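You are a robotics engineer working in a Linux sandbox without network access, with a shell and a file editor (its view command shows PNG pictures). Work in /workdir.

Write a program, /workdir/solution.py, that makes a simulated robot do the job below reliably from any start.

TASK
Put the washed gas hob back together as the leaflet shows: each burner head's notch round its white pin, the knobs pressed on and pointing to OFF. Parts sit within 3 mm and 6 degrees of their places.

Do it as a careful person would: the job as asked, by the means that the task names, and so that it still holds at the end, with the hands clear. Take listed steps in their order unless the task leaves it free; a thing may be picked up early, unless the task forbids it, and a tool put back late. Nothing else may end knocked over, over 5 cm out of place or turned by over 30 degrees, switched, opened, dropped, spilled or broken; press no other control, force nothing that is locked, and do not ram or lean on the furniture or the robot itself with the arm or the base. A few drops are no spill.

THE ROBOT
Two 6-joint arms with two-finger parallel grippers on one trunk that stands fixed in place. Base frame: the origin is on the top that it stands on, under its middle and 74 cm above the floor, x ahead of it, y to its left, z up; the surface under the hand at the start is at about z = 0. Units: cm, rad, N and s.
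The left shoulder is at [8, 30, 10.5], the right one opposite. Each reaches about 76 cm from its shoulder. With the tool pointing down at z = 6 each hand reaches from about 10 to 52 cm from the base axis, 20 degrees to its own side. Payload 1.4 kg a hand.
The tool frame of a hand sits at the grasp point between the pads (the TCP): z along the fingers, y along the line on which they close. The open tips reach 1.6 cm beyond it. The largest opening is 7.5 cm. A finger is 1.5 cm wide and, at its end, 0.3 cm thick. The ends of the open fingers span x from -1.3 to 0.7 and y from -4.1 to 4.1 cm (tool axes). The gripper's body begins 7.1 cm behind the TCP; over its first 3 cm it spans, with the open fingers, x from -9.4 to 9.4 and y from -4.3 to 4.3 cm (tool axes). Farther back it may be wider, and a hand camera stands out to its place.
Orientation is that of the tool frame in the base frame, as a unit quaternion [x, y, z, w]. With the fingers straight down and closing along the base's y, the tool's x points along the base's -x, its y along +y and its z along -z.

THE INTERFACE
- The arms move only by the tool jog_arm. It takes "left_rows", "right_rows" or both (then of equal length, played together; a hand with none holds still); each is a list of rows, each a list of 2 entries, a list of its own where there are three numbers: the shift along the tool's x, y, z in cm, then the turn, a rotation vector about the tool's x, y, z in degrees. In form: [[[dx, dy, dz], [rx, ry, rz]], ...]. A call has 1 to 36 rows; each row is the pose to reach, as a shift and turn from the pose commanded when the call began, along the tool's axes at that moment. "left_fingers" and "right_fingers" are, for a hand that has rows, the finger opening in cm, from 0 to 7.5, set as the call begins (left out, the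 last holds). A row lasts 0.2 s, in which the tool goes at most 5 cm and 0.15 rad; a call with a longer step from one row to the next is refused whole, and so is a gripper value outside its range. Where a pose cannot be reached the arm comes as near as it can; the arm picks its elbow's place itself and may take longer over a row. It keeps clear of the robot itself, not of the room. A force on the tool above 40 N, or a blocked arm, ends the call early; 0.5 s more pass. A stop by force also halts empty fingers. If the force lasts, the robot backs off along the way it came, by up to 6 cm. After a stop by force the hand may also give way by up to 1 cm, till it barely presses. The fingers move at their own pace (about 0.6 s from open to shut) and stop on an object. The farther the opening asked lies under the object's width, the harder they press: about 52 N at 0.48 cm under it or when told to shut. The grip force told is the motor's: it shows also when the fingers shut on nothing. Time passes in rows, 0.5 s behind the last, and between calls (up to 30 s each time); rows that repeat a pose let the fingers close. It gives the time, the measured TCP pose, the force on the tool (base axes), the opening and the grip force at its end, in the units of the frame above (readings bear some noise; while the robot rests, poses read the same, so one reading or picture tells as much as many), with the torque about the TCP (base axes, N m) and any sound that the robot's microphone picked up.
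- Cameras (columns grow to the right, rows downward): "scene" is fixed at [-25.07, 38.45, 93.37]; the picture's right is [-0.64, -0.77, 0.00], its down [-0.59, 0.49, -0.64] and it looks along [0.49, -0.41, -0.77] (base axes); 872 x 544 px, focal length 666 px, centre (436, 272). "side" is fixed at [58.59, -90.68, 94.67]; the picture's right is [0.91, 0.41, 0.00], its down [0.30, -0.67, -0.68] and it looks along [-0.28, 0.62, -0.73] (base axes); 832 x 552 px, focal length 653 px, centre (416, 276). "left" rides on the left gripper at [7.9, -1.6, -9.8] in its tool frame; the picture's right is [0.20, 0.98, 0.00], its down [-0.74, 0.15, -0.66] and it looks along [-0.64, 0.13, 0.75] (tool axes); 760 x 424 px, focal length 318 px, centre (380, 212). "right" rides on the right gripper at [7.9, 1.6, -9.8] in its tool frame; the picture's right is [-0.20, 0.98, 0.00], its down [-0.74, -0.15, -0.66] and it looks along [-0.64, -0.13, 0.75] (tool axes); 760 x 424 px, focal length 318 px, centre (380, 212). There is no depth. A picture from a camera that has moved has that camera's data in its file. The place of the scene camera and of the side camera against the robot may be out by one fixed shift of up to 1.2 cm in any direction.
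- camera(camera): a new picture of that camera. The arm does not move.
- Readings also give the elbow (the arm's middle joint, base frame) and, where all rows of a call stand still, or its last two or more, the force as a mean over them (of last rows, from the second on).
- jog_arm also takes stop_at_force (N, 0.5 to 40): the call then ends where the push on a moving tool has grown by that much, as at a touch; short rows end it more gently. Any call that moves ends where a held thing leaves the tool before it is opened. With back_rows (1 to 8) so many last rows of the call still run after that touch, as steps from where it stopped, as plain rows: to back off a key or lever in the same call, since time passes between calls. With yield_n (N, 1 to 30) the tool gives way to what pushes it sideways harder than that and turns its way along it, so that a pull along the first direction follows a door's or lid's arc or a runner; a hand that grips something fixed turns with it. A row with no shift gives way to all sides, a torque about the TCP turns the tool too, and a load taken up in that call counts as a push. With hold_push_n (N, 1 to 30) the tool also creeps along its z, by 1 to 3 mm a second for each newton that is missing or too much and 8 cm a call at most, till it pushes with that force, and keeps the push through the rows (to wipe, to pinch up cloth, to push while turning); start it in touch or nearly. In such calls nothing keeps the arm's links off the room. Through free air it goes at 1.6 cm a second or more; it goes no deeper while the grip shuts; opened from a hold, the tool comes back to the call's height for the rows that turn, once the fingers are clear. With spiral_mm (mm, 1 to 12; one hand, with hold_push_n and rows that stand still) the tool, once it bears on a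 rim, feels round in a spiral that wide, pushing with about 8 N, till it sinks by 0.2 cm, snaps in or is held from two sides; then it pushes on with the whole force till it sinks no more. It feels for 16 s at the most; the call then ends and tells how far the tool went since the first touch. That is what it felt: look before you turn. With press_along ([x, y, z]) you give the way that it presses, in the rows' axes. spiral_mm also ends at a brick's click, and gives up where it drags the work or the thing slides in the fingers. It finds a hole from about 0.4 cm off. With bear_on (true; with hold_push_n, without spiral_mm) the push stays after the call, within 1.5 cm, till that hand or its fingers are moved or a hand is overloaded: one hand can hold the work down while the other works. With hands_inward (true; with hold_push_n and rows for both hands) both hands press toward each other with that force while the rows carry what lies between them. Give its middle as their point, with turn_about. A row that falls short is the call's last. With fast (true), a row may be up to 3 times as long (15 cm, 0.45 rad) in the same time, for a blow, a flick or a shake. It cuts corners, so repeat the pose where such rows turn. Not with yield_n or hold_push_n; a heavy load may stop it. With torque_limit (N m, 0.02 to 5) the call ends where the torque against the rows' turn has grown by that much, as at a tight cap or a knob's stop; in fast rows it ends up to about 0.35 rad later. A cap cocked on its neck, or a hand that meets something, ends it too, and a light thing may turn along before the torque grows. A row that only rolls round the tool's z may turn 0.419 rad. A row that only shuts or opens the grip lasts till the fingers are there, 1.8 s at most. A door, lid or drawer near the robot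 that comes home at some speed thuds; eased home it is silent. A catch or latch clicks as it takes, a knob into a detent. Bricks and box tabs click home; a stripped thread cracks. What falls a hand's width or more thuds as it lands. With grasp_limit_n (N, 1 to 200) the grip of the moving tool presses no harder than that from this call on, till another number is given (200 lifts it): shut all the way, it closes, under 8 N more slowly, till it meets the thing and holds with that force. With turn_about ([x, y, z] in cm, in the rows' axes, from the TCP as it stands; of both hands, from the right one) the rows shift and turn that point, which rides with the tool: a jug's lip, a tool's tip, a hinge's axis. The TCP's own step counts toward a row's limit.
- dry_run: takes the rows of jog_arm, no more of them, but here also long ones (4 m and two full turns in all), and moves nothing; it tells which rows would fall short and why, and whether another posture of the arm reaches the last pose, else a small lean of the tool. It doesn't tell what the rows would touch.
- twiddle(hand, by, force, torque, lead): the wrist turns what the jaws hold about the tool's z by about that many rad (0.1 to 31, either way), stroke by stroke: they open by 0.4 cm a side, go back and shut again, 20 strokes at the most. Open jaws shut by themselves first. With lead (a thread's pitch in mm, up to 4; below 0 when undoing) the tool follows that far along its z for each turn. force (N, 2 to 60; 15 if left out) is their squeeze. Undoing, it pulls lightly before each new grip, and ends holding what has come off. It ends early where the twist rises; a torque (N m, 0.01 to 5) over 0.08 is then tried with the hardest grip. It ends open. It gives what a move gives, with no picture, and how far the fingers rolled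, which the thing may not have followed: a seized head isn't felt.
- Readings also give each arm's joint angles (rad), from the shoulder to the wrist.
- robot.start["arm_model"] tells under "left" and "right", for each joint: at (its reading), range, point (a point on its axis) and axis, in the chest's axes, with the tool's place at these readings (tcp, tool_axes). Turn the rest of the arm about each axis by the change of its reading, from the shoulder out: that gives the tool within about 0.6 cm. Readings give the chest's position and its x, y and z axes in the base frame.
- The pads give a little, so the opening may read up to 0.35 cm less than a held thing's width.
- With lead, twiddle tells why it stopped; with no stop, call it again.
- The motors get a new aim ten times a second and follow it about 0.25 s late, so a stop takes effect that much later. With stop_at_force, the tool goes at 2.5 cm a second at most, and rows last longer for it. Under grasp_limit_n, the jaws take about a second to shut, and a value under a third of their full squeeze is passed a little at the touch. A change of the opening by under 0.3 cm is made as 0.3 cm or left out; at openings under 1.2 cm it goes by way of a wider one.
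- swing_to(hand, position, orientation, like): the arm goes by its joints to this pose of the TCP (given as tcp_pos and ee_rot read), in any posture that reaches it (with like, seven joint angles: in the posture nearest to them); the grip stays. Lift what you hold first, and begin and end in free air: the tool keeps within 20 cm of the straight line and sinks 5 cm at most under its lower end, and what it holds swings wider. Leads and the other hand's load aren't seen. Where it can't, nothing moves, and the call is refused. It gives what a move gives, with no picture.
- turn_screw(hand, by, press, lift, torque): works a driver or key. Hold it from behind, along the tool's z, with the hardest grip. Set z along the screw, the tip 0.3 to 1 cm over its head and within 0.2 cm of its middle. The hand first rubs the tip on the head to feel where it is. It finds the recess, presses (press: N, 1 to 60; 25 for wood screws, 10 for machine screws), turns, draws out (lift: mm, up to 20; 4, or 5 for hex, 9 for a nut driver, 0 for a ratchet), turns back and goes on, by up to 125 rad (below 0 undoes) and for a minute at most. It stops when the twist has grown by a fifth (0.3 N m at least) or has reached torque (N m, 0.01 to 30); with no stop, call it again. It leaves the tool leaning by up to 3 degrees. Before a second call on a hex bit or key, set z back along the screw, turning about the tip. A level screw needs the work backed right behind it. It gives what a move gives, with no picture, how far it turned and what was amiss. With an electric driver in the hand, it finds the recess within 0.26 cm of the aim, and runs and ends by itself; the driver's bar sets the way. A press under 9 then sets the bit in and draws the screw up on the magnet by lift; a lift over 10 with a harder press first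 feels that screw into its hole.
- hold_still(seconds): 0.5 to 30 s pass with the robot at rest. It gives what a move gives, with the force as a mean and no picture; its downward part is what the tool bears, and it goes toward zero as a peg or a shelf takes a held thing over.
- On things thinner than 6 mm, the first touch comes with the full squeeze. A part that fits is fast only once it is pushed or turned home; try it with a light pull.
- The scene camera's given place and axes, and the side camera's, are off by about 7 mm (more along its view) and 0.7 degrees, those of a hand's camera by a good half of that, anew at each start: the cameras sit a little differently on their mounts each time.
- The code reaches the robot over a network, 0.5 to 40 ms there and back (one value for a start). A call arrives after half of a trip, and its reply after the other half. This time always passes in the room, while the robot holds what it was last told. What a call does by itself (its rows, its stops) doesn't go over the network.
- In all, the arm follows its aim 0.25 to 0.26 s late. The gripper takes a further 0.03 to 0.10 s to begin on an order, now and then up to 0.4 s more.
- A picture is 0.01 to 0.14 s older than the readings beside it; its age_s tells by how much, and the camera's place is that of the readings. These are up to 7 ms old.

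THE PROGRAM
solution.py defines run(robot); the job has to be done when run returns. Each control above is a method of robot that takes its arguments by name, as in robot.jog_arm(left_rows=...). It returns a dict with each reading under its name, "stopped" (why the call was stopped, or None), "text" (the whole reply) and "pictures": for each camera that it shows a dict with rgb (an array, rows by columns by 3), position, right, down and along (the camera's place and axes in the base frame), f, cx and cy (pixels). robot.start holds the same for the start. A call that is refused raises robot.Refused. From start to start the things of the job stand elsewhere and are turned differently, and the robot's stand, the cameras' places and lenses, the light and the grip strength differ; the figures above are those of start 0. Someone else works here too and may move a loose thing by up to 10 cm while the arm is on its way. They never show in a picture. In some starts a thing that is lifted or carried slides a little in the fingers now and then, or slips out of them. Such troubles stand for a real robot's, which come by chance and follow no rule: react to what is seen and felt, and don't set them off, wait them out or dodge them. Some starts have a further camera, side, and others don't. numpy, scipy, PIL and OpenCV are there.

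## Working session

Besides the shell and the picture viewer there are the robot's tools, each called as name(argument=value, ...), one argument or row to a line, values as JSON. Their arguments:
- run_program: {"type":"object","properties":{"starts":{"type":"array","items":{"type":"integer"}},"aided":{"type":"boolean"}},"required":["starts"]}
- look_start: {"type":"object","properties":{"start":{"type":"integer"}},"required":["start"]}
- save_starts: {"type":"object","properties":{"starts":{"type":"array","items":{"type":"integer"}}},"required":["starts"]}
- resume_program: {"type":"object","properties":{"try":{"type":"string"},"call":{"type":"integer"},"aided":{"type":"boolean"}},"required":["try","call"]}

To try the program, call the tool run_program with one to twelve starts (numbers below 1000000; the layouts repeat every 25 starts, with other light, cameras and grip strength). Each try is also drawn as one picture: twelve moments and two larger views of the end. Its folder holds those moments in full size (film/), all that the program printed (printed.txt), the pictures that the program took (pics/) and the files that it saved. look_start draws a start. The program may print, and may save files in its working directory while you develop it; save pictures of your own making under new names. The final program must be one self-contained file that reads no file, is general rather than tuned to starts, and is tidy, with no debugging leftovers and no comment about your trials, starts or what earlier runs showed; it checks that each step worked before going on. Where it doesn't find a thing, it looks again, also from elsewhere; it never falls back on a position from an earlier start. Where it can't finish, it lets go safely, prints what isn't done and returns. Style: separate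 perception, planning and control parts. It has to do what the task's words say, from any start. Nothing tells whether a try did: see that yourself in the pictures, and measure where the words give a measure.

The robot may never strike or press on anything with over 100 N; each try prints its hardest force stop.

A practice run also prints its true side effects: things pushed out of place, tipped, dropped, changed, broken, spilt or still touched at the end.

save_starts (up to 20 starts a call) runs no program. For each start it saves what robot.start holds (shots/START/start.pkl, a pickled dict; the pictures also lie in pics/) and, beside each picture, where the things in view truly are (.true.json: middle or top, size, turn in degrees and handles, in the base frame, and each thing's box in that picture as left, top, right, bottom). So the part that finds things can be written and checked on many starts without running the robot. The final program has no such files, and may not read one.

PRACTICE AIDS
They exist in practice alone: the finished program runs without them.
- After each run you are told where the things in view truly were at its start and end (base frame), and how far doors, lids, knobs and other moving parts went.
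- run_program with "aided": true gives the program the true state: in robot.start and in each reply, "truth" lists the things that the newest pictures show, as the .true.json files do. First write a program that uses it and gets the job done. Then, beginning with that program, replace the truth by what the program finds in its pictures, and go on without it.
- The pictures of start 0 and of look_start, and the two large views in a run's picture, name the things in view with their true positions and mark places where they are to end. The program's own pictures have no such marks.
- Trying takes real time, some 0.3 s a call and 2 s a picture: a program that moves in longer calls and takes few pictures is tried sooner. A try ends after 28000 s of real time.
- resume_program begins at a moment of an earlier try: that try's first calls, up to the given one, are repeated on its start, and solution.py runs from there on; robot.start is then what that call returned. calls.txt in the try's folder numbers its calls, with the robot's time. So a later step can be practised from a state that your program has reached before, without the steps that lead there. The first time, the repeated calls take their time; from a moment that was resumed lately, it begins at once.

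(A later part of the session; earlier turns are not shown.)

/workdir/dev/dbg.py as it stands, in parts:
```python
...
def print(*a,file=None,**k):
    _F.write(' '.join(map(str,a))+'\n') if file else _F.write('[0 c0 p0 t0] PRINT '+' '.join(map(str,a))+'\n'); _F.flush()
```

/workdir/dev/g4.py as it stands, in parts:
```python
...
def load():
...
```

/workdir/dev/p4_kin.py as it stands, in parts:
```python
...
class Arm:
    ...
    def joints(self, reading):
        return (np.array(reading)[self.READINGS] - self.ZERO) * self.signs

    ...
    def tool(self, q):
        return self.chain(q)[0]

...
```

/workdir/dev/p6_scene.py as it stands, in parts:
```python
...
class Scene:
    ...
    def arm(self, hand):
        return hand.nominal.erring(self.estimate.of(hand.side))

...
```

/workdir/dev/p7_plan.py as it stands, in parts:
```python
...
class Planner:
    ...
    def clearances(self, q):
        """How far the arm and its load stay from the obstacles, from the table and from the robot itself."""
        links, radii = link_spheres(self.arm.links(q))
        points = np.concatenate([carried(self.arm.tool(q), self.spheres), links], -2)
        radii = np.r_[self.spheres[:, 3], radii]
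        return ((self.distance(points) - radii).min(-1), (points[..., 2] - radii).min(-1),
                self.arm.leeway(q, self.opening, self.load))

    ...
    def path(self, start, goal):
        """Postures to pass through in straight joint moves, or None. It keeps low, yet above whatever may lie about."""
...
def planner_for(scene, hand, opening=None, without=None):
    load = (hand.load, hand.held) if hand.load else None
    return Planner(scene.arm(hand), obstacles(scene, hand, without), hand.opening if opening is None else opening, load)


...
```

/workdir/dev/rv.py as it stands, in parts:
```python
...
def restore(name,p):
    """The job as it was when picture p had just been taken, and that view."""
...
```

```bash
cd /workdir/dev; grep -n "serve the large burner's pan" /workdir/runs/024_start41/trace.txt | head -1; W=130 ./tr 024_start41 'serve|pick|put down|NO PATH|MISHAP|RECOVER|LET GO|CONFIRMED|insert|comb' 40 90
```

```text
223:[759 c324 p92 t581] === serve the large burner's pan support rss 271 cpu 145
[787 c347 p100 t612] === serve the large burner's pan support rss 271 cpu 149
[791 c350 p101 t615] comb right kkn(14,-16)0.75 psu(-8,21)0.73 kkn(35,-35)0.80 psu(44,-50)0.85
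[796 c353 p102 t618] pick right cost 1.5 lean 25 at [ 3.36 -0.    6.33] open 2.8
[806 c363 p105 t629] insert the large burner's pan support
[1012 c407 p120 t746] CONFIRMED the large burner's pan support (-0.00 -0.01 0.00 | 0.0 -0.0 -0.2)
[1012 c407 p120 t746] === serve the large burner's pan support rss 347 cpu 203
[1031 c415 p123 t762] pick left cost 0.8 lean 10 at [3.22 0.   6.27] open 2.8
[1046 c428 p127 t780] put down 4 [[20. 33.]]
[1062 c428 p127 t780] NO PATH left [ 0.62 -0.49  0.68  1.27  0.11 -0.94]
[1068 c428 p127 t780] NO PATH left [-0.22 -0.59  0.72  1.36 -0.11  1.36]
[1068 c428 p127 t780] MISHAP in put_down the pan support can't be put there as it is held
[1068 c428 p127 t780] RECOVER left pan support w 0.78 at [-11.16  20.44   9.98]
[1076 c430 p129 t780] put down 91 [[23. 39.]]
[1096 c440 p130 t811] === serve the large burner's pan support rss 347 cpu 219
[1104 c445 p133 t814] pick left cost 0.8 lean 10 at [3.22 0.   6.27] open 2.8
[1116 c455 p136 t830] put down 4 [[20. 33.]]
[1128 c455 p136 t830] NO PATH left [ 0.56 -0.53  0.69  1.26  0.16 -0.99]
[1129 c455 p136 t830] NO PATH left [-0.13 -0.6   0.72  1.36 -0.16  1.45]
[1129 c455 p136 t830] MISHAP in put_down the pan support can't be put there as it is held
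[1129 c455 p136 t830] RECOVER left pan support w 0.78 at [-8.01 17.95  9.89]
[1136 c457 p138 t830] put down 91 [[23. 39.]]
[1153 c467 p139 t858] === serve the large burner's pan support rss 347 cpu 232
[1161 c472 p142 t860] pick left cost 1.2 lean 0 at [3.13 0.   6.17] open 2.8
[1175 c485 p146 t879] put down 4 [[20. 33.]]
[1180 c485 p146 t879] NO PATH left [ 0.33 -0.56  0.73  1.35  0.01 -1.23]
[1181 c485 p146 t879] NO PATH left [ 0.15 -0.59  0.74  1.36  0.    1.73]
[1181 c485 p146 t879] MISHAP in put_down the pan support can't be put there as it is held
[1181 c485 p146 t879] RECOVER left pan support w 0.78 at [-9.56 24.07  9.97]
[1187 c487 p148 t879] put down 91 [[23. 39.]]
[1202 c497 p149 t903] === serve the large burner's pan support rss 347 cpu 242
[1211 c502 p152 t905] pick left cost 2.8 lean 10 at [3.32 0.   6.24] open 2.8
[1227 c515 p156 t925] put down 4 [[20. 33.]]
[1229 c515 p156 t925] NO PATH left [-0.55 -0.48  0.73  1.35  0.15  1.03]
[1229 c515 p156 t925] MISHAP in put_down the pan support can't be put there as it is held
[1229 c515 p156 t925] RECOVER left pan support w 0.78 at [-12.45  20.62   9.91]
[1233 c517 p158 t925] put down 91 [[23. 39.]]
[1251 c527 p159 t948] === serve the large burner's pan support rss 347 cpu 252
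[1258 c532 p162 t951] pick left cost 3.0 lean 25 at [5.04 0.   6.33] open 2.8
[1273 c545 p166 t970] put down 4 [[20. 33.]]
[1309 c557 p167 t1008] === serve the large burner's pan support rss 347 cpu 262
[1315 c562 p170 t1010] pick right cost 3.8 lean 55 at [ 4.   -0.    6.17] open 2.8
[1327 c575 p173 t1030] put down 4 [[ 38. -51.]]
[1329 c575 p173 t1030] NO PATH right [-0.59 -0.3   0.87  0.09  0.09 -0.13]
[1329 c575 p173 t1030] MISHAP in put_down the pan support can't be put there as it is held
[1329 c575 p173 t1030] RECOVER right pan support w 0.78 at [20.03 29.03  8.81]
[1333 c578 p175 t1033] put down 91 [[ 38. -51.]]
[1334 c578 p175 t1033] NO PATH right [-0.44  0.08  0.53  0.06 -0.18  0.06]
[1336 c578 p175 t1033] NO PATH right [-0.6   0.08  0.53  0.06  0.23 -0.23]
[1337 c578 p175 t1033] NO PATH right [-0.38 -0.19  0.79  0.06  0.05 -0.11]
[1339 c578 p175 t1033] NO PATH right [-0.49 -0.29  0.86  0.1  -0.14  0.03]
[1341 c578 p175 t1033] NO PATH right [-0.7  -0.28  0.85  0.12  0.32 -0.3 ]
[1342 c578 p175 t1033] NO PATH right [-0.56 -0.12  0.71  0.15  0.48 -0.43]
[1344 c578 p175 t1033] NO PATH right [-0.73  0.18  0.39  0.24  0.61 -0.56]
[1345 c578 p175 t1033] NO PATH right [-0.87 -0.13  0.69  0.31  0.7  -0.68]
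[1347 c578 p175 t1033] NO PATH right [-0.69  0.06  0.49  0.44  0.81 -0.85]
[1347 c578 p175 t1033] MISHAP in put_down the pan support can't be put there as it is held
[1347 c578 p175 t1033] RECOVER right pan support w 0.78 at [19.99 29.04 13.53]
[1358 c581 p177 t1050] put down 91 [[ 38. -51.]]
[1360 c581 p177 t1050] NO PATH right [-0.44  0.08  0.53  0.06 -0.18  0.06]
[1361 c581 p177 t1050] NO PATH right [-0.6   0.08  0.53  0.06  0.23 -0.23]
[1363 c581 p177 t1050] NO PATH right [-0.38 -0.19  0.79  0.06  0.05 -0.11]
[1364 c581 p177 t1050] NO PATH right [-0.49 -0.29  0.86  0.1  -0.14  0.03]
[1366 c581 p177 t1050] NO PATH right [-0.7  -0.28  0.85  0.12  0.32 -0.3 ]
[1367 c581 p177 t1050] NO PATH right [-0.56 -0.12  0.71  0.15  0.48 -0.43]
[1369 c581 p177 t1050] NO PATH right [-0.73  0.18  0.39  0.24  0.61 -0.56]
[1371 c581 p177 t1050] NO PATH right [-0.87 -0.13  0.69  0.31  0.7  -0.68]
[1372 c581 p177 t1050] NO PATH right [-0.69  0.06  0.49  0.44  0.81 -0.85]
[1372 c581 p177 t1050] MISHAP in put_down the pan support can't be put there as it is held
[1372 c581 p177 t1050] LET GO
[1387 c586 p177 t1071] === serve the large burner's pan support rss 347 cpu 296
[1390 c589 p178 t1074] comb right kkn(14,-16)0.75 kkn(35,-35)0.80 psu(19,28)0.86
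[1395 c594 p179 t1081] pick right cost 4.3 lean 35 at [ 5.58 -0.    6.32] open 2.8
[1413 c614 p184 t1110] insert the small burner's pan support
[1414 c614 p184 t1110] NO PATH right [ 0.53  0.07  0.05  0.97 -0.26  0.38]
[1414 c614 p184 t1110] MISHAP in insert the pan support can't be put there as it is held
[1414 c614 p184 t1110] RECOVER right pan support w 0.78 at [18.13 22.15  9.79]
[1418 c617 p186 t1113] put down 91 [[ 38. -51.]]
[1419 c617 p186 t1113] NO PATH right [-0.51 -0.13  0.54  0.61 -0.08  0.07]
[1421 c617 p186 t1113] NO PATH right [-0.38 -0.03  0.45  0.59  0.05 -0.1 ]
[1422 c617 p186 t1113] NO PATH right [-0.66 -0.11  0.52  0.63  0.2  -0.33]
[1423 c617 p186 t1113] NO PATH right [-0.25  0.02  0.4   0.65 -0.22  0.3 ]
[1424 c617 p186 t1113] NO PATH right [-0.47  0.23  0.16  0.64 -0.1   0.11]
[1425 c617 p186 t1113] NO PATH right [-0.57  0.23  0.16  0.64  0.16 -0.26]
[1427 c617 p186 t1113] NO PATH right [-0.39 -0.04  0.44  0.72 -0.33  0.49]
[1428 c617 p186 t1113] NO PATH right [-0.5   0.02  0.39  0.66  0.31 -0.5 ]
[1429 c617 p186 t1113] NO PATH right [-0.78 -0.01  0.4   0.76  0.44 -0.76]
[1429 c617 p186 t1113] MISHAP in put_down the pan support can't be put there as it is held
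[1429 c617 p186 t1113] RECOVER right pan support w 0.78 at [18.18 21.5  15.72]
[1438 c619 p188 t1113] put down 91 [[ 38. -51.]]
[1440 c619 p188 t1113] NO PATH right [-0.51 -0.13  0.54  0.61 -0.08  0.07]
```

```bash
cd /workdir/dev; W=130 ./tr 024_start41 'serve|pick|put down|MISHAP|RECOVER|LET GO|CONFIRMED|insert|comb' 100 40; cat p4_kin.py; grep -n "TABLE_FRONT\|WALL_AT\|STANDS\|BACKDROP\|^MAST\|^WALL\|HOB_HALF *=\|TABLE_SIDE" p2_models.py
```

```text
[1570 c678 p206 t1244] === serve the left knob rss 382 cpu 355
[1574 c681 p207 t1248] pick right cost 0.3 lean 10 at [0.02 0.   3.07] open 3.1
[1584 c694 p211 t1264] insert the left knob
[1636 c711 p216 t1310] CONFIRMED the left knob (-0.00 0.00 0.00 | 0.0 -0.0 -0.3)
[1636 c711 p216 t1310] === serve the left knob rss 382 cpu 374
[1641 c714 p217 t1315] pick right cost 0.5 lean 10 at [0.02 0.   3.07] open 3.1
[1651 c727 p221 t1331] insert the right knob
[1709 c744 p226 t1379] CONFIRMED the right knob (-0.01 0.00 0.00 | -0.0 0.0 -0.4)
[1709 c744 p226 t1379] RECOVER right None w 3.08 at [ 33.22 -19.43  11.57]
# ======================================================================================
# The arms' kinematics
# ======================================================================================

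DOWN = np.diag([-1.0, 1.0, -1.0])


def turns(axis, angles):
    """Rotation matrices about a coordinate axis, one for each angle."""
    angles = np.asarray(angles, float)
    i, j = (axis + 1) % 3, (axis + 2) % 3
    R = np.zeros(angles.shape + (3, 3))
    R[..., axis, axis] = 1
    R[..., i, i] = R[..., j, j] = np.cos(angles)
    R[..., j, i] = np.sin(angles)
    R[..., i, j] = -R[..., j, i]
    return R


def poses(positions, rotations):
    T = np.zeros(np.broadcast_shapes(positions.shape[:-1], rotations.shape[:-2]) + (4, 4))
    T[..., :3, :3], T[..., :3, 3], T[..., 3, 3] = rotations, positions, 1
    return T


def tool_axes(heading, lean):
    """The fingers point down and lean towards `heading`; the camera is on the other side."""
    return turns(2, heading) @ turns(1, -np.asarray(lean)) @ DOWN


def carried(T, spheres):
    """Where spheres (x, y, z, radius) in the tool's frame are, for each tool pose."""
    return T[..., None, :3, 3] + spheres[:, :3] @ np.swapaxes(T[..., :3, :3], -1, -2)


def link_spheres(links):
    """Places and radii of spheres at the middle and the end of each link."""
    return (np.stack([a + s * (b - a) for a, b, _ in links for s in (0.5, 1)], -2),
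            np.repeat([radius for *_, radius in links], 2))


class Arm:
    """Joints, in this order: azimuth, shoulder, elbow, wrist pitch, wrist yaw, roll. All methods take arrays."""

    SHOULDER, UPPER, FORE, WRIST, HAND = (2.0, 0, 10.5), (0, 0, 26.4), (24.5, 0, 6.0), (7.4, 0, 0), (4.4, 0, 16.63)
    TOOL = np.array([[0.0, 0, 1], [0, 1, 0], [-1, 0, 0]])
    HAND_RODS = [((-2, 0, -12), (9, 0, -12.5), 3.6), ((-4, -4, -8.5), (-4, 4, -8.5), 4.5),
                 ((-2.5, 4, -5), (0, 3.9, 0), 2.2), ((-2.5, -4, -5), (0, -3.9, 0), 2.2)]
    STIFFNESS = np.array([8000, 8000, 8000, 1000, 1000, 1000])  # N cm per rad
    USUAL_ERRORS = np.r_[rad([0, 0.9, 0.3, 0, 0, 0]), 0.4, 0, -0.2, rad([0, -1.0])]
    ERROR_SPREADS = np.r_[rad([0.6, 0.7, 0.8, 3, 2.5, 2.5]), 1.0, 0.8, 0.4, rad([0.4, 0.7])]
    READINGS = [0, 1, 3, 4, 5, 6]
    ZERO = np.array([0, 0, np.pi / 2, 0, np.pi / 2, 0])

    # The robot doesn't let these spheres on the right hand into these rods. The left arm is the mirror image.
    FINGER_GUARDS = np.array([(0.1, 0, 1, 1.3), (-1.5, -0.9, -2.3, 3), (-7.3, 0.7, -6.8, 3.1), (-0.2, 1.3, -5.3, 2)])
    SIDE_GUARDS = np.array([(-4.7, 5.9, -10.4, 0.2), (-8.9, 3.4, -5.5, 0.9), (-7.3, 1.5, -9.6, 3.2)])
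    PALM_GUARDS = np.array([(10.5, 0, -10.3, -0.2), (8.5, 1.8, -11.3, 2.1), (-5, 1, -12, 5)])
    TURRET_RODS = [Rod((1.4, -2, 10.5), (3.2, 0.2, 9.4), 3.3), Rod((2.6, 0.3, 10.7), (1, 0.3, 12.5), 3.6)]
    UPPER_ROD = Rod((0.7, -0.8, 3.2), (-4.1, 0.3, 23), 3.6)
    FOOT_ROD, COLUMN_ROD = Rod((0, -7.2, 3.6), (0, 7.2, 3.6), 4), Rod((0, 0, 0), (0, 0, 9.6), 5.7)
    MAST_RODS = [Rod((1.5, 0, 1.9), (-1.1, 0, 7.4), 3.9), Rod((1.4, 0, 4.6), (-8.1, 0, 33.4), 1.6)]

    def __init__(self, start, side):
        model = start["arm_model"][side]
        self.base = np.r_[np.add(model["point"][0], start["chest position"])[:2].round(1), 0]
        self.offsets, self.stand, self.ideal = np.zeros(6), np.eye(3), self
        mirror = np.sign(model["axis"][0][2])
        self.signs = np.array([mirror, 1, 1, 1, -mirror, mirror])
        ends = (np.array(model["range"])[self.READINGS].T - self.ZERO) * self.signs
        self.low, self.high = ends.min(0), ends.max(0)

    def erring(self, errors):
        """The arm as it truly is, given the errors of its six joints, of its place and of how upright it stands."""
        arm = copy.copy(self)
        arm.offsets, arm.base, arm.stand = errors[:6], self.base + errors[6:9], turn((*errors[9:], 0))
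        return arm

    def joints(self, reading):
        return (np.array(reading)[self.READINGS] - self.ZERO) * self.signs

    def reading(self, q):
        return np.insert(q * self.signs + self.ZERO, 2, 0.0)

    def chain(self, q):
        """The tool's pose, the joints' places from shoulder to wrist, and the axes of the wrist's link."""
        q = np.asarray(q, float) + self.offsets
        R = self.stand @ turns(2, q[..., 0])
        places = [self.base + R @ self.SHOULDER]
        for i, link in ((1, self.UPPER), (2, self.FORE), (3, self.WRIST)):
            R = R @ turns(1, q[..., i])
            places.append(places[-1] + R @ link)
        axes = R @ turns(2, q[..., 4]) @ turns(0, q[..., 5]) @ self.TOOL
        return poses(places[-1] + axes @ self.HAND, axes), places, R

    def tool(self, q):
        return self.chain(q)[0]

    def effort(self, q, point, lift):
        """How far beyond q the joints must be sent for a point in the tool's frame to bear an upright force."""
        heights = (self.tool(q[..., None, :] + 1e-4 * np.eye(7, 6)) @ (*point, 1))[..., 2]
        return np.asarray(lift)[..., None] * (heights[..., :6] - heights[..., 6:]) / 1e-4 / self.STIFFNESS

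    def bend(self, out, up):
        """Shoulder and elbow that put the forearm's end so far from the shoulder, and the stretch then left."""
        upper, fore, span = self.UPPER[2], np.hypot(self.FORE[0], self.FORE[2]), np.hypot(out, up)
        bend = np.arccos(np.clip((span ** 2 - upper ** 2 - fore ** 2) / (2 * upper * fore), -1, 1))
        shoulder = np.arctan2(out, up) - np.arctan2(fore * np.sin(bend), upper + fore * np.cos(bend))
        return shoulder, bend - np.arctan2(self.FORE[0], self.FORE[2]), upper + fore - span

    def solve(self, T):
        """The joints for tool poses, and by how many cm the arm could still stretch (below 0: out of reach)."""
        wrist = (T[..., :3, 3] - T[..., :3, :3] @ self.HAND - self.base) @ self.stand
        azimuth = np.arctan2(wrist[..., 1], wrist[..., 0])
        local = turns(2, -azimuth) @ self.stand.T @ T[..., :3, :3] @ self.TOOL.T
        pitch = wrap(np.arctan2(-local[..., 2, 0], local[..., 0, 0]) - np.pi / 2) + np.pi / 2
        yaw = np.arcsin(np.clip(local[..., 1, 0], -1, 1))
        roll = np.arctan2(-local[..., 1, 2], local[..., 1, 1])
        shoulder, elbow, stretch = self.bend(norm(wrist[..., :2]) - self.WRIST[0] * np.cos(pitch) - self.SHOULDER[0],
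                                             wrist[..., 2] + self.WRIST[0] * np.sin(pitch) - self.SHOULDER[2])
        return np.stack([azimuth, shoulder, elbow, pitch - shoulder - elbow, yaw, roll], -1) - self.offsets, stretch

    def room(self, q):
        """How far the joints are from the nearest end of a range."""
        return np.minimum(q - self.low, self.high - q).min(-1)

    def links(self, q):
        """The arm down to the gripper's body, as rods: (one end, other end, radius)."""
        T, (shoulder, elbow, fore, wrist), axes = self.chain(q)
        bend = elbow + turns(2, q[..., 0]) @ turns(1, q[..., 1] + q[..., 2]) @ (3.0, 0, 5.0)
        palm = T[..., :3, 3] + T[..., :3, :3] @ (-4.4, 0, -11.5)
        return [(shoulder, elbow, 3.9), (elbow, bend, 5.0), (bend, fore, 3.9), (fore, wrist, 4.6),
                (wrist, wrist + axes @ (0, 0, 5.5), 3.9), (wrist, palm, 4.8)]

    def leeway(self, q, opening, load):
        """How far the hand and its load, given as spheres, stay from where the robot is in its own way."""
        arm, mirror = self.ideal, (1, -np.sign(self.base[1]), 1)
        paired = np.r_[self.FINGER_GUARDS + (0, opening / 2, 0, 0), self.SIDE_GUARDS]
        spheres = np.r_[paired, paired * (1, -1, 1, 1), self.PALM_GUARDS * (*mirror, 1), load - (0, 0, 0, 1)]
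        T, (shoulder, *_), _ = arm.chain(q)
        hand, turret = carried(T, spheres), turns(2, q[..., 0])
        near = [rod.distance((hand - arm.base) @ turret * mirror) for rod in self.TURRET_RODS]
        near.append(self.UPPER_ROD.distance((hand - shoulder[..., None, :]) @ turret @ turns(1, q[..., 1]) * mirror))
        links, radii = link_spheres(arm.links(q)[2:])
        points, other = np.concatenate([hand, links], -2), arm.base * (1, -1, 1)
        fixed = [rod.distance(points) for rod in self.MAST_RODS] + [self.COLUMN_ROD.distance(points - other)]
        fixed += [self.FOOT_ROD.distance(points - base) for base in (arm.base, other)]
        return np.minimum((np.min(near, axis=0) - spheres[:, 3]).min(-1),
                          (np.min(fixed, axis=0) - np.r_[spheres[:, 3], radii + 0.5]).min(-1))

    def body(self, q, whole=True):
        """The arm as it hides things and stands in the way; if not whole, then only up to the elbow."""
        rods = [(self.base + 3 * UP, self.base + 9 * UP, 4.8)] + self.links(q)
        rods += [(*apply(self.tool(q), ends), radius) for *ends, radius in self.HAND_RODS]
        plate = Block.box((-3.9, 3.9), (-10.2, 10.2), (0, 0.6), pose(self.base))
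        return Shape([plate] + [Rod(*rod) for rod in (rods if whole else rods[:2])])


8:HOB_HALF = (12.35, 18.85)
12:TABLE_FRONT, TABLE_SIDE, WALL_AT = -39.0, 57.0, 35.6
175:MAST = Shape([Tube(5.0, 0, 5), Rod((0, 0, 5), (-1, 0, 10), 3.6), Rod((-1, 0, 8), (-16, 0, 57), 2.2),
179:BACKDROP = Shape(SLOPES[:1])
180:STANDS = Shape([*SLOPES[1:], Block.box((-17, 36), (80, 150), (-5, 15))])  # the leaflets and the next table's tall things
181:WALL = Shape([Block.box((WALL_AT, 60), (-150, 150), (-5, 90)), Block.box((WALL_AT - 2.3, 60), (-150, 150), (9, 13))])
```

View /workdir/shots/16/pics/000_scene.png

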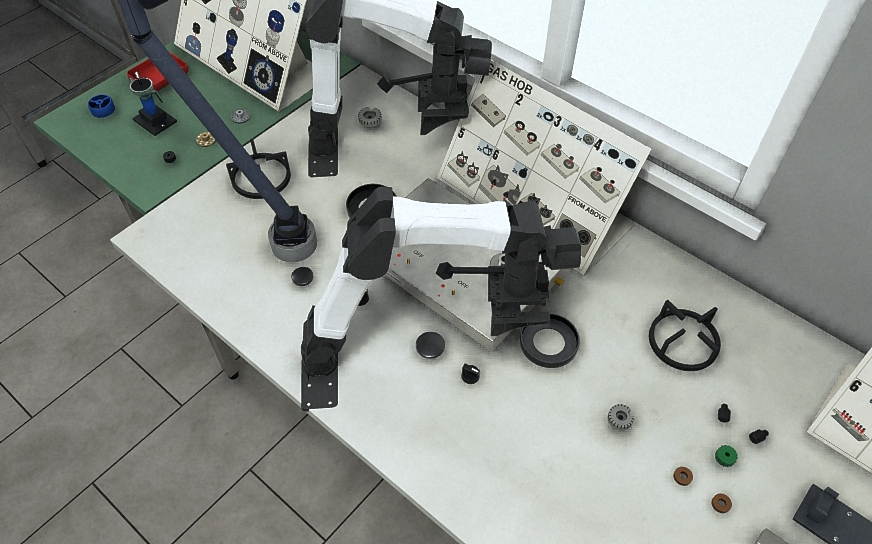

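```bash
cd /workdir/dev; cat > s37.py <<'E'
from rv import *
import re
cases=[]
for d in sorted(sum((glob.glob(f'/workdir/runs/{b}_*') for b in sys.argv[1].split(',')),[])):
    name=os.path.basename(d); seen=set(); lastp=None
    if not os.path.exists(d+'/log.pkl'): continue
    log,snaps=pickle.load(open(d+'/log.pkl','rb'))
    for l in open(d+'/trace.txt'):
        m=re.match(r'\[\d+ c(\d+) p(\d+).*?\] NO PATH (\w+) \[(.*)\]',l)
        if not m: continue
        c,p=int(m[1]),int(m[2])
        if sum(1 for x in cases if x[:2]==(name,p))>=2: continue
        reads=[r for n,k,r in log[:c] if isinstance(r,dict) and m[3]+'_joint angles' in r]
        cases.append((name,p,c,m[3],np.array(m[4].split(),float),reads[-1][m[3]+'_joint angles'],snaps[p-1]['call']))
pickle.dump(cases,open('nopath.pkl','wb'))
for c in cases: print(c[:5],c[-1])
E
./py s37.py 022,023,024; cat p8_control.py | sed -n 1,110p
```

```text
('024_start27', 143, 495, 'right', array([ 0.32, -0.49,  0.85,  1.3 , -0.07, -0.97])) 494
('024_start27', 145, 498, 'right', array([-0.81, -0.39,  0.89,  1.32,  0.28,  1.  ])) 497
('024_start34', 83, 295, 'left', array([-0.71,  0.22, -0.2 ,  1.28, -0.38,  0.81])) 295
('024_start34', 83, 295, 'left', array([-0.97,  0.26, -0.26,  1.35,  0.31, -0.92])) 295
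('024_start34', 85, 297, 'left', array([ 0.26, -0.57,  0.74,  1.13,  0.28, -0.73])) 297
('024_start34', 93, 334, 'right', array([ 2.32,  0.48, -0.15,  1.07, -0.38, -1.86])) 331
('024_start41', 127, 428, 'left', array([ 0.62, -0.49,  0.68,  1.27,  0.11, -0.94])) 428
('024_start41', 127, 428, 'left', array([-0.22, -0.59,  0.72,  1.36, -0.11,  1.36])) 428
('024_start41', 136, 455, 'left', array([ 0.56, -0.53,  0.69,  1.26,  0.16, -0.99])) 455
('024_start41', 136, 455, 'left', array([-0.13, -0.6 ,  0.72,  1.36, -0.16,  1.45])) 455
('024_start41', 146, 485, 'left', array([ 0.33, -0.56,  0.73,  1.35,  0.01, -1.23])) 485
('024_start41', 146, 485, 'left', array([ 0.15, -0.59,  0.74,  1.36,  0.  ,  1.73])) 485
('024_start41', 156, 515, 'left', array([-0.55, -0.48,  0.73,  1.35,  0.15,  1.03])) 515
('024_start41', 173, 575, 'right', array([-0.59, -0.3 ,  0.87,  0.09,  0.09, -0.13])) 575
('024_start41', 175, 578, 'right', array([-0.44,  0.08,  0.53,  0.06, -0.18,  0.06])) 578
('024_start41', 175, 578, 'right', array([-0.6 ,  0.08,  0.53,  0.06,  0.23, -0.23])) 578
('024_start41', 177, 581, 'right', array([-0.44,  0.08,  0.53,  0.06, -0.18,  0.06])) 581
('024_start41', 177, 581, 'right', array([-0.6 ,  0.08,  0.53,  0.06,  0.23, -0.23])) 581
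('024_start41', 184, 614, 'right', array([ 0.53,  0.07,  0.05,  0.97, -0.26,  0.38])) 614
('024_start41', 186, 617, 'right', array([-0.51, -0.13,  0.54,  0.61, -0.08,  0.07])) 617
('024_start41', 186, 617, 'right', array([-0.38, -0.03,  0.45,  0.59,  0.05, -0.1 ])) 617
('024_start41', 188, 619, 'right', array([-0.51, -0.13,  0.54,  0.61, -0.08,  0.07])) 619
('024_start41', 188, 619, 'right', array([-0.38, -0.03,  0.45,  0.59,  0.05, -0.1 ])) 619
# ======================================================================================
# Control: one arm with soft joints
# ======================================================================================


class Mishap(Exception):
    """Something went otherwise than planned; the step can be tried again."""


class Shortfall(Mishap):
    """The arm came only near to where it was sent."""


class Hand:
    """Drives one arm by its joints.

    The joints are springs: to bear a load or to press, they are sent beyond the posture that they are to keep.
    Friction makes them stop some millimetres short. In fine moves the command therefore swings by DITHER, which
    keeps the joints loose and hardly moves the fingers. What they then still miss by is learned as their bias.
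    """

    DITHER = np.array([13, -30, 24, -17, -12, 18]) / 1000
    STEP, TURN, FADE = 4.5, 0.145, 14

    def __init__(self, robot, side):
        self.robot, self.side, self.nominal = robot, side, Arm(robot.start, side)
        self.heard = ""
        self.note(robot.start)
        self.told_mount = inv(self.nominal.tool(self.q)) @ View(robot.start["pictures"][side]).told
        self.mount, self.bias = self.told_mount, np.zeros(6)
        self.posture, self.aim = None, None
        self.load, self.held, self.hold = None, None, None

    def note(self, reply):
        """Takes the readings. The tool's place is given more finely than the joints, so it refines them."""
        self.q = self.nominal.joints(reply[self.side + "_joint angles"])
        self.refine(pose(reply[self.side + "_tcp_pos"], self.nominal.tool(self.q)[:3, :3]))
        self.opening = reply[self.side + "_gripper_width"]
        self.heard += str(reply.get("heard", ""))
        return reply

    def refine(self, tool):
        q = self.nominal.solve(tool)[0]
        if np.abs(q - self.q).max() < 0.03:
            self.q = q

    def picture(self):
        picture = self.robot.camera(camera=self.side)["pictures"][self.side]
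        self.refine(View(picture).told @ inv(self.told_mount))
        return picture

    def aims(self, postures, push=0.0):
        """The commands that keep the joints at these postures while the load is borne, or pushed down on its seat."""
        aims = postures + self.bias
        if self.load:
            aims = aims + self.nominal.effort(postures, self.held[:3, 3], self.load.weight - push)
        return np.clip(aims, self.nominal.low + 0.004, self.nominal.high - 0.004)

    def commanded(self):
        """The posture that the arm was last sent to. After a stop, it is sent to the one that it has."""
        if self.aim is None:
            self.posture, self.aim = self.q, self.aims(self.q)
            T = self.nominal.tool(self.aim)
            with contextlib.suppress(self.robot.Refused):
                self.note(self.robot.swing_to(hand=self.side, position=T[:3, 3].tolist(),
                                              orientation=Rotation.from_matrix(T[:3, :3]).as_quat().tolist(),
                                              like=self.nominal.reading(self.aim).tolist()))
        return self.posture

    def _strides(self, postures):
        """How many rows each step between the postures takes at full speed."""
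        T = self.nominal.tool(postures)
        turned = Rotation.from_matrix(np.swapaxes(T[:-1, :3, :3], 1, 2) @ T[1:, :3, :3]).magnitude()
        return np.maximum(norm(np.diff(T[:, :3, 3], axis=0)) / self.STEP, turned / self.TURN) + 1e-9

    def _rows(self, aims):
        """The aims as rows. Their turns go on past a half turn rather than jump."""
        rows, turned = [], np.zeros(3)
        for T in inv(self.nominal.tool(self.aim)) @ self.nominal.tool(aims):
            short = turn_vector(T)
            turned = min(short, short - 2 * np.pi * unit(short), key=lambda way: norm(way - turned))
            rows.append([T[:3, 3].tolist(), np.degrees(turned).tolist()])
        return {self.side + "_rows": rows}

    def play(self, postures, fingers=None, push=0.0):
        """Plays one row for each posture, or more where a step is too long for one."""
        self.commanded()
        aims = np.r_[[self.aim], self.aims(postures, push)]
        strides = self._strides(aims)
        aims = np.concatenate([np.linspace(a, b, int(n) + 2)[1:] for a, b, n in zip(aims, aims[1:], strides)])
        orders = {} if fingers is None else {self.side + "_fingers": float(fingers)}
        for chunk in np.array_split(aims, -(-len(aims) // (36 if strides.sum() < 20 else 21))):
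            try:
                reply = self.note(self.robot.jog_arm(**self._rows(chunk), **orders))
            except self.robot.Refused as refusal:
                reply = {"stopped": refusal}
            if reply["stopped"]:
                self.aim = None
                raise Mishap(f"the {self.side} arm was stopped ({reply['stopped']})")
            if "out of reach" in reply["text"]:
                self.aim = None
                raise Shortfall(f"the {self.side} arm falls short")
            self.aim, orders = chunk[-1], {}
        self.posture = postures[-1]

    def follow(self, postures, speed=0.92, fingers=None):
        """Moves through the postures in straight joint moves, easing in and out."""
        legs = zip([self.commanded(), *postures], postures)
        fine = np.concatenate([np.linspace(a, b, int(np.abs(b - a).max() / 0.02) + 2) for a, b in legs])
        way = np.r_[0, np.cumsum(self._strides(fine))] / speed
```

```bash
cd /workdir/dev; sed -n 110,174p p8_control.py; cat > s38.py <<'E'
from rv import *
cases=pickle.load(open('nopath.pkl','rb'))
sel=list(map(int,sys.argv[1:])) or range(len(cases))
for i in sel:
    name,p,c,side,goal,reading,_=cases[i]
    j,v=restore(name,p); h=j.scene.hands[side]; q=h.nominal.joints(reading)
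    if c-_>0 and c-_!=3 or False: pass
    P=planner_for(j.scene,h,max(h.opening,0))
    t=time.process_time(); path=P.path(q,goal); t=time.process_time()-t
    ends=np.array([q,goal]); cl=np.array(P.clearances(ends))
    print(i,name,p,side,h.load and h.load.name,'from',q,'to',goal,'ends',cl.T.ravel().round(1),'path',None if path is None else len(path),'%.1fs'%t,flush=True)
    if path is not None and os.environ.get('V'): print(path)
E
./py s38.py
```

```text
        way = np.r_[0, np.cumsum(self._strides(fine))] / speed
        count = int(np.ceil(way[-1])) + (2 if way[-1] > 0.7 else 0)
        steps = np.minimum(1, np.minimum(np.arange(count) + 1, count - np.arange(count)) / 3 + 0.17)
        marks = np.cumsum(steps) / steps.sum() * way[-1]
        self.play(np.stack([np.interp(marks, way, column) for column in fine.T], 1), fingers)

    def allows(self, postures):
        """Asks the robot whether it would let the arm take these postures, one after the other."""
        try:
            return "fall short" not in self.robot.dry_run(**self._rows(self.aims(postures)))["text"]
        except self.robot.Refused:
            return True

    def can_follow(self, postures):
        legs = zip([self.commanded(), *postures], postures)
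        return self.allows(np.concatenate([np.linspace(a, b, 1 + 24 // len(postures))[1:] for a, b in legs]))

    def line(self, arm, goals, step):
        """Postures that take the tool from goal to goal in straight lines."""
        tools = []
        for T, goal in zip([arm.tool(self.commanded()), *goals], goals):
            way = twist(inv(T) @ goal)
            count = int(max(norm(way[:3]) / step, norm(way[3:]) / 0.04)) + 1
            tools += [T @ from_twist(way * (k + 1) / count) for k in range(count)]
        postures, stretch = arm.solve(np.array(tools))
        if stretch.min() < 0.05 or arm.room(postures).min() < -0.01:
            raise Mishap(f"the {self.side} arm can't reach there")
        return postures

    def shake(self, postures, push=0.0):
        """Plays the postures with as much dither as there is room for. It fades out at the last of them."""
        self.commanded()
        index = np.minimum(np.arange(len(postures) + self.FADE), len(postures) - 1)
        swing = np.r_[0.6, np.ones(len(postures) - 1), np.linspace(1, 0, self.FADE)] * (-1) ** np.arange(len(index))
        samples = postures[np.linspace(0, len(postures) - 1, 6).astype(int), None]
        for dither in np.outer((1, 0.6, 0.3), self.DITHER):
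            if self.allows((samples + [dither, -dither]).reshape(-1, 6)):
                break
        self.play(postures[index] + swing[:, None] * dither, push=np.broadcast_to(push, len(postures))[index])

    def glide(self, arm, *goals):
        """Moves the tool slowly and exactly through goals in free air."""
        postures = self.line(arm, goals, 0.35)
        self.shake(postures)
        self.bias = np.clip(self.bias + 0.6 * (postures[-1] - self.q), -0.025, 0.025)

    def bear_down(self, arm, goals, touch):
        """Takes the load through goals. Under the height `touch` it pushes lightly, and at the end it lets its weight rest."""
        postures = self.line(arm, goals, 0.14)
        heights = (arm.tool(postures) @ self.held)[:, 2, 3]
        push = 1.3 * np.clip((touch + 0.3 - heights) / 0.4, 0, 1)
        rest = np.linspace(1.3, self.load.weight + 1, 3 + int(self.load.weight))
        self.shake(np.r_[postures, [postures[-1]] * len(rest)], np.r_[push, rest])

    def press(self, force):
        """Pushes the load straight down with this force, or pulls it up, and eases off again. Returns what was heard."""
        push, self.heard = force * np.r_[np.linspace(0.1, 1, 10), [1] * 4, np.linspace(0.9, 0, 8)], ""
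        self.play(np.array([self.commanded()] * len(push)), push=push)
        return self.heard

    def is_holding(self):
        return self.opening > 0.4 * self.hold.width

    def grip(self, opening):
        self.play(np.array([self.commanded()] * 2), opening)
0 024_start27 143 right None from [-0.08 -0.58  0.78  1.25 -0.04  0.32] to [ 0.32 -0.49  0.85  1.3  -0.07 -0.97] ends [ 5.   7.8  2.4  3.1  5.9 -0.9] path 2 0.1s
1 024_start27 145 right None from [-0.08 -0.58  0.78  1.25 -0.04  0.32] to [-0.81 -0.39  0.89  1.32  0.28  1.  ] ends [ 4.9  7.8  2.4  3.1  5.7 -0.6] path 2 0.1s
2 024_start34 83 left pan support from [-2.5  -0.48  0.69  0.97  0.12 -0.38] to [-0.71  0.22 -0.2   1.28 -0.38  0.81] ends [ 3.4  3.4  5.1  1.9 11.3 18.4] path None 8.2s
3 024_start34 83 left pan support from [-2.5  -0.48  0.69  0.97  0.12 -0.38] to [-0.97  0.26 -0.26  1.35  0.31 -0.92] ends [ 3.4  3.4  5.1  1.9 11.2 16.3] path None 7.5s
4 024_start34 85 left pan support from [-2.5  -0.48  0.69  0.97  0.12 -0.38] to [ 0.26 -0.57  0.74  1.13  0.28 -0.73] ends [3.5 3.5 5.1 3.4 4.  6.4] path None 4.6s
5 024_start34 93 right None from [-0.71 -0.69  0.62  1.35 -0.   -0.01] to [ 2.32  0.48 -0.15  1.07 -0.38 -1.86] ends [ 7.4 12.4  1.9  3.   9.1  4.5] path None 6.2s
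6 024_start41 127 left pan support from [-2.69 -0.24  0.51  1.04 -0.02  0.24] to [ 0.62 -0.49  0.68  1.27  0.11 -0.94] ends [3.7 3.7 5.8 2.3 3.8 1.7] path None 5.3s
7 024_start41 127 left pan support from [-2.69 -0.24  0.51  1.04 -0.02  0.24] to [-0.22 -0.59  0.72  1.36 -0.11  1.36] ends [3.7 3.7 5.8 3.  3.9 2.2] path None 3.5s
8 024_start41 136 left pan support from [-2.42 -0.29  0.55  1.14  0.16 -1.03] to [ 0.56 -0.53  0.69  1.26  0.16 -0.99] ends [3.7 3.7 7.6 2.8 4.1 1.9] path None 5.5s
9 024_start41 136 left pan support from [-2.42 -0.29  0.55  1.14  0.16 -1.03] to [-0.13 -0.6   0.72  1.36 -0.16  1.45] ends [3.7 3.7 7.6 3.4 4.  2.3] path None 2.5s
10 024_start41 146 left pan support from [-2.59 -0.3   0.57  1.22  0.01 -1.19] to [ 0.33 -0.56  0.73  1.35  0.01 -1.23] ends [3.8 3.8 8.6 3.9 3.9 1.8] path None 3.6s
11 024_start41 146 left pan support from [-2.59 -0.3   0.57  1.22  0.01 -1.19] to [ 0.15 -0.59  0.74  1.36  0.    1.73] ends [3.8 3.8 8.6 2.  4.  2. ] path None 1.0s
12 024_start41 156 left pan support from [-2.77  0.13  0.22  1.31  0.05  0.21] to [-0.55 -0.48  0.73  1.35  0.15  1.03] ends [3.7 3.7 8.5 3.5 4.  2.5] path None 1.9s
13 024_start41 173 right pan support from [ 1.26  0.72 -0.33  0.3   0.27 -0.24] to [-0.59 -0.3   0.87  0.09  0.09 -0.13] ends [ 0.7  2.5  3.6  3.9  3.9 11.5] path None 1.6s
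14 024_start41 175 right pan support from [ 1.26  0.72 -0.54  0.52  0.27 -0.24] to [-0.44  0.08  0.53  0.06 -0.18  0.06] ends [ 0.3  7.2  3.4  3.5  4.1 21.4] path None 1.5s
15 024_start41 175 right pan support from [ 1.26  0.72 -0.54  0.52  0.27 -0.24] to [-0.6   0.08  0.53  0.06  0.23 -0.23] ends [ 0.3  7.2  3.4  4.1  4.1 20.8] path None 1.5s
16 024_start41 177 right pan support from [ 1.26  0.82 -0.86  0.84  0.27 -0.24] to [-0.44  0.08  0.53  0.06 -0.18  0.06] ends [-0.5  8.7  2.9  3.5  4.1 21.4] path None 1.4s
17 024_start41 177 right pan support from [ 1.26  0.82 -0.86  0.84  0.27 -0.24] to [-0.6   0.08  0.53  0.06  0.23 -0.23] ends [-0.5  8.7  2.9  4.1  4.1 20.8] path None 1.5s
18 024_start41 184 right pan support from [ 1.3   0.7  -0.53  0.87  0.13 -0.2 ] to [ 0.53  0.07  0.05  0.97 -0.26  0.38] ends [-0.5  3.5  2.2  2.  11.2 18.5] path 3 1.0s
19 024_start41 186 right pan support from [ 1.29  0.78 -0.91  1.18  0.13 -0.2 ] to [-0.51 -0.13  0.54  0.61 -0.08  0.07] ends [-1.3  9.3  2.4  4.   4.  11.6] path 3 1.2s
20 024_start41 186 right pan support from [ 1.29  0.78 -0.91  1.18  0.13 -0.2 ] to [-0.38 -0.03  0.45  0.59  0.05 -0.1 ] ends [-1.3  9.3  2.4  4.1  4.1 13.5] path 2 0.6s
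21 024_start41 188 right pan support from [ 1.29  0.78 -0.91  1.18  0.13 -0.2 ] to [-0.51 -0.13  0.54  0.61 -0.08  0.07] ends [-1.3  9.3  2.4  4.   4.  11.6] path 3 1.2s
22 024_start41 188 right pan support from [ 1.29  0.78 -0.91  1.18  0.13 -0.2 ] to [-0.38 -0.03  0.45  0.59  0.05 -0.1 ] ends [-1.3  9.3  2.4  4.1  4.1 13.5] path 2 0.6s
```

```bash
cd /workdir/dev; grep -n "class Shape" -A48 p1_geom.py; cat > s39.py <<'E'
from rv import *
cases=pickle.load(open('nopath.pkl','rb'))
for i in map(int,sys.argv[1:]):
    name,p,c,side,goal,reading,_=cases[i]
    j,v=restore(name,p); h=j.scene.hands[side]; q=h.nominal.joints(reading)
    P=planner_for(j.scene,h,max(h.opening,0)); print(h.nominal.low,h.nominal.high)
    qs=np.linspace(q,goal,16)
    print(np.c_[qs,P.arm.tool(qs)[:,:3,3],np.array(P.clearances(qs)).T].round(1))
    t=time.process_time(); P.clearances(np.linspace(q,goal,1000)); print(time.process_time()-t)
E
./py s39.py 2 6
```

```text
164:class Shape:
165-    """A rigid thing: the solids it is made of and samples of the edges that show in a picture.
166-
167-    Each sample has a point, a tangent, a direction towards its brighter side (or zero) and a tag.
168-    """
169-
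170-    def __init__(self, solids=(), dark=False):
171-        self.dark = dark
172-        self.solids, self.limbs, self.tags = list(solids), [], []
173-        self.samples = np.zeros((0, 10))
174-
175-    def _tag(self, tag):
176-        if tag not in self.tags:
177-            self.tags.append(tag)
178-        return self.tags.index(tag)
179-
180-    def numbers(self, tags):
181-        return [i for i, tag in enumerate(self.tags) if tag in tags]
182-
183-    def _add(self, points, tangents, bright, tag):
184-        rows = np.c_[points, tangents, bright, np.full(len(points), self._tag(tag))]
185-        self.samples = np.r_[self.samples, rows]
186-
187-    def circle(self, radius, z, count, at=(0, 0), bright=0, tag="outline", gap=0.0):
188-        """bright: +1 if brighter outside, -1 if inside; gap: half the angle left out round +x."""
189-        a = gap + (np.arange(count) + 0.5) / count * 2 * (np.pi - gap)
190-        out = np.c_[np.cos(a), np.sin(a), 0 * a]
191-        self._add(radius * out + (*at, z), np.cross(UP, out), bright * out, tag)
192-
193-    def line(self, a, b, count, bright=(0, 0, 0), tag="outline", T=np.eye(4)):
194-        a, b = apply(T, [a, b])
195-        s = (np.arange(count)[:, None] + 0.5) / count
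196-        self._add(a + s * (b - a), np.tile(unit(b - a), (count, 1)), np.tile(T[:3, :3] @ bright, (count, 1)), tag)
197-
198-    def limb(self, radius, z0, z1, count, at=(0, 0), bright=0, tag="outline"):
199-        """The two lines along which an upright cylinder turns away from the viewer."""
200-        self.limbs.append((radius, z0, z1, count, np.array(at, float), bright, self._tag(tag)))
201-
202-    def spigot(self, radius, length):
203-        """A peg underneath. From above it is in the shade, so its edges count only from below or edge-on."""
204-        self.solids.append(Tube(radius, 0, length))
205-        self.circle(radius, 0, 20, tag="spigot")
206-        self.limb(radius, 0, length, 3, tag="spigot")
207-
208-    def edges(self, eye):
209-        rows = [self.samples]
210-        for radius, z0, z1, count, at, bright, tag in self.limbs:
211-            d = eye[:2] - at
212-            z = z0 + (np.arange(count) + 0.5) / count * (z1 - z0)
[-3.02 -1.54 -1.54 -1.54 -1.54 -2.06] [2.58 2.06 1.48 1.54 1.54 2.06]
[[ -2.5  -0.5   0.7   1.    0.1  -0.4 -11.2  16.3   9.9   3.4   3.4   5.1]
 [ -2.4  -0.4   0.6   1.    0.1  -0.3 -10.3  14.1  10.7   4.    4.    5.5]
 [ -2.3  -0.4   0.6   1.    0.1  -0.2  -9.1  11.8  11.5   1.9   4.7   4. ]
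 [ -2.1  -0.3   0.5   1.    0.   -0.1  -7.5   9.6  12.2   0.2   5.3   1.3]
 [ -2.   -0.3   0.5   1.1  -0.   -0.1  -5.7   7.5  12.9  -2.2   5.8  -1.4]
 [ -1.9  -0.2   0.4   1.1  -0.    0.   -3.5   5.5  13.6  -2.3   6.4  -2. ]
 [ -1.8  -0.2   0.3   1.1  -0.1   0.1  -1.    3.7  14.2  -3.3   7.   -2.1]
 [ -1.7  -0.2   0.3   1.1  -0.1   0.2   1.8   2.2  14.7  -2.    7.5  -1.3]
 [ -1.5  -0.1   0.2   1.1  -0.1   0.3   4.9   0.9  15.2  -1.9   8.1  -0.1]
 [ -1.4  -0.1   0.2   1.2  -0.2   0.3   8.2  -0.1  15.7  -1.4   8.6   0.5]
 [ -1.3  -0.    0.1   1.2  -0.2   0.4  11.8  -0.6  16.1   2.1   9.1   3.6]
 [ -1.2   0.    0.    1.2  -0.2   0.5  15.5  -0.8  16.5   4.7   9.6   7.1]
 [ -1.1   0.1  -0.    1.2  -0.3   0.6  19.4  -0.5  16.9   3.   10.   10.7]
 [ -0.9   0.1  -0.1   1.2  -0.3   0.7  23.3   0.3  17.1   1.4  10.5  14.3]
 [ -0.8   0.2  -0.1   1.3  -0.3   0.7  27.2   1.6  17.4   1.6  10.9  17.1]
 [ -0.7   0.2  -0.2   1.3  -0.4   0.8  31.1   3.4  17.6   1.9  11.3  18.4]]
0.3672164499999999
[-3.02 -1.54 -1.54 -1.54 -1.54 -2.06] [2.58 2.06 1.48 1.54 1.54 2.06]
[[ -2.7  -0.2   0.5   1.   -0.    0.2 -11.1  20.5  10.    3.7   3.7   5.8]
 [ -2.5  -0.3   0.5   1.1  -0.    0.2  -8.1  17.2  10.    3.8   3.8   5.3]
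 [ -2.2  -0.3   0.5   1.1  -0.    0.1  -4.6  14.6  10.1   3.1   3.8   3.6]
 [ -2.   -0.3   0.5   1.1   0.    0.   -0.8  13.   10.1   0.9   3.8   0. ]
 [ -1.8  -0.3   0.6   1.1   0.   -0.1   3.1  12.1  10.2   2.7   3.9   0.8]
 [ -1.6  -0.3   0.6   1.1   0.   -0.2   7.   12.2  10.2   3.9   3.9   0. ]
 [ -1.4  -0.3   0.6   1.1   0.   -0.2  10.7  12.9  10.3   4.    4.   -0.3]
 [ -1.1  -0.4   0.6   1.1   0.   -0.3  13.9  14.4  10.3   4.    4.   -0.2]
 [ -0.9  -0.4   0.6   1.2   0.   -0.4  16.8  16.4  10.4   4.    4.    0.2]
 [ -0.7  -0.4   0.6   1.2   0.1  -0.5  19.1  18.9  10.4   2.3   4.    1. ]
 [ -0.5  -0.4   0.6   1.2   0.1  -0.5  20.8  21.7  10.4   0.7   4.    1.8]
 [ -0.3  -0.4   0.6   1.2   0.1  -0.6  21.8  24.7  10.4   0.7   4.    2.2]
 [ -0.   -0.4   0.6   1.2   0.1  -0.7  22.2  27.8  10.4  -0.8   4.    2.1]
 [  0.2  -0.5   0.7   1.2   0.1  -0.8  22.   30.8  10.3   1.    3.9   1.7]
 [  0.4  -0.5   0.7   1.3   0.1  -0.9  21.2  33.6  10.2   2.5   3.9   1.6]
 [  0.6  -0.5   0.7   1.3   0.1  -0.9  19.9  36.2  10.2   2.3   3.8   1.7]]
0.30771256999999985
```

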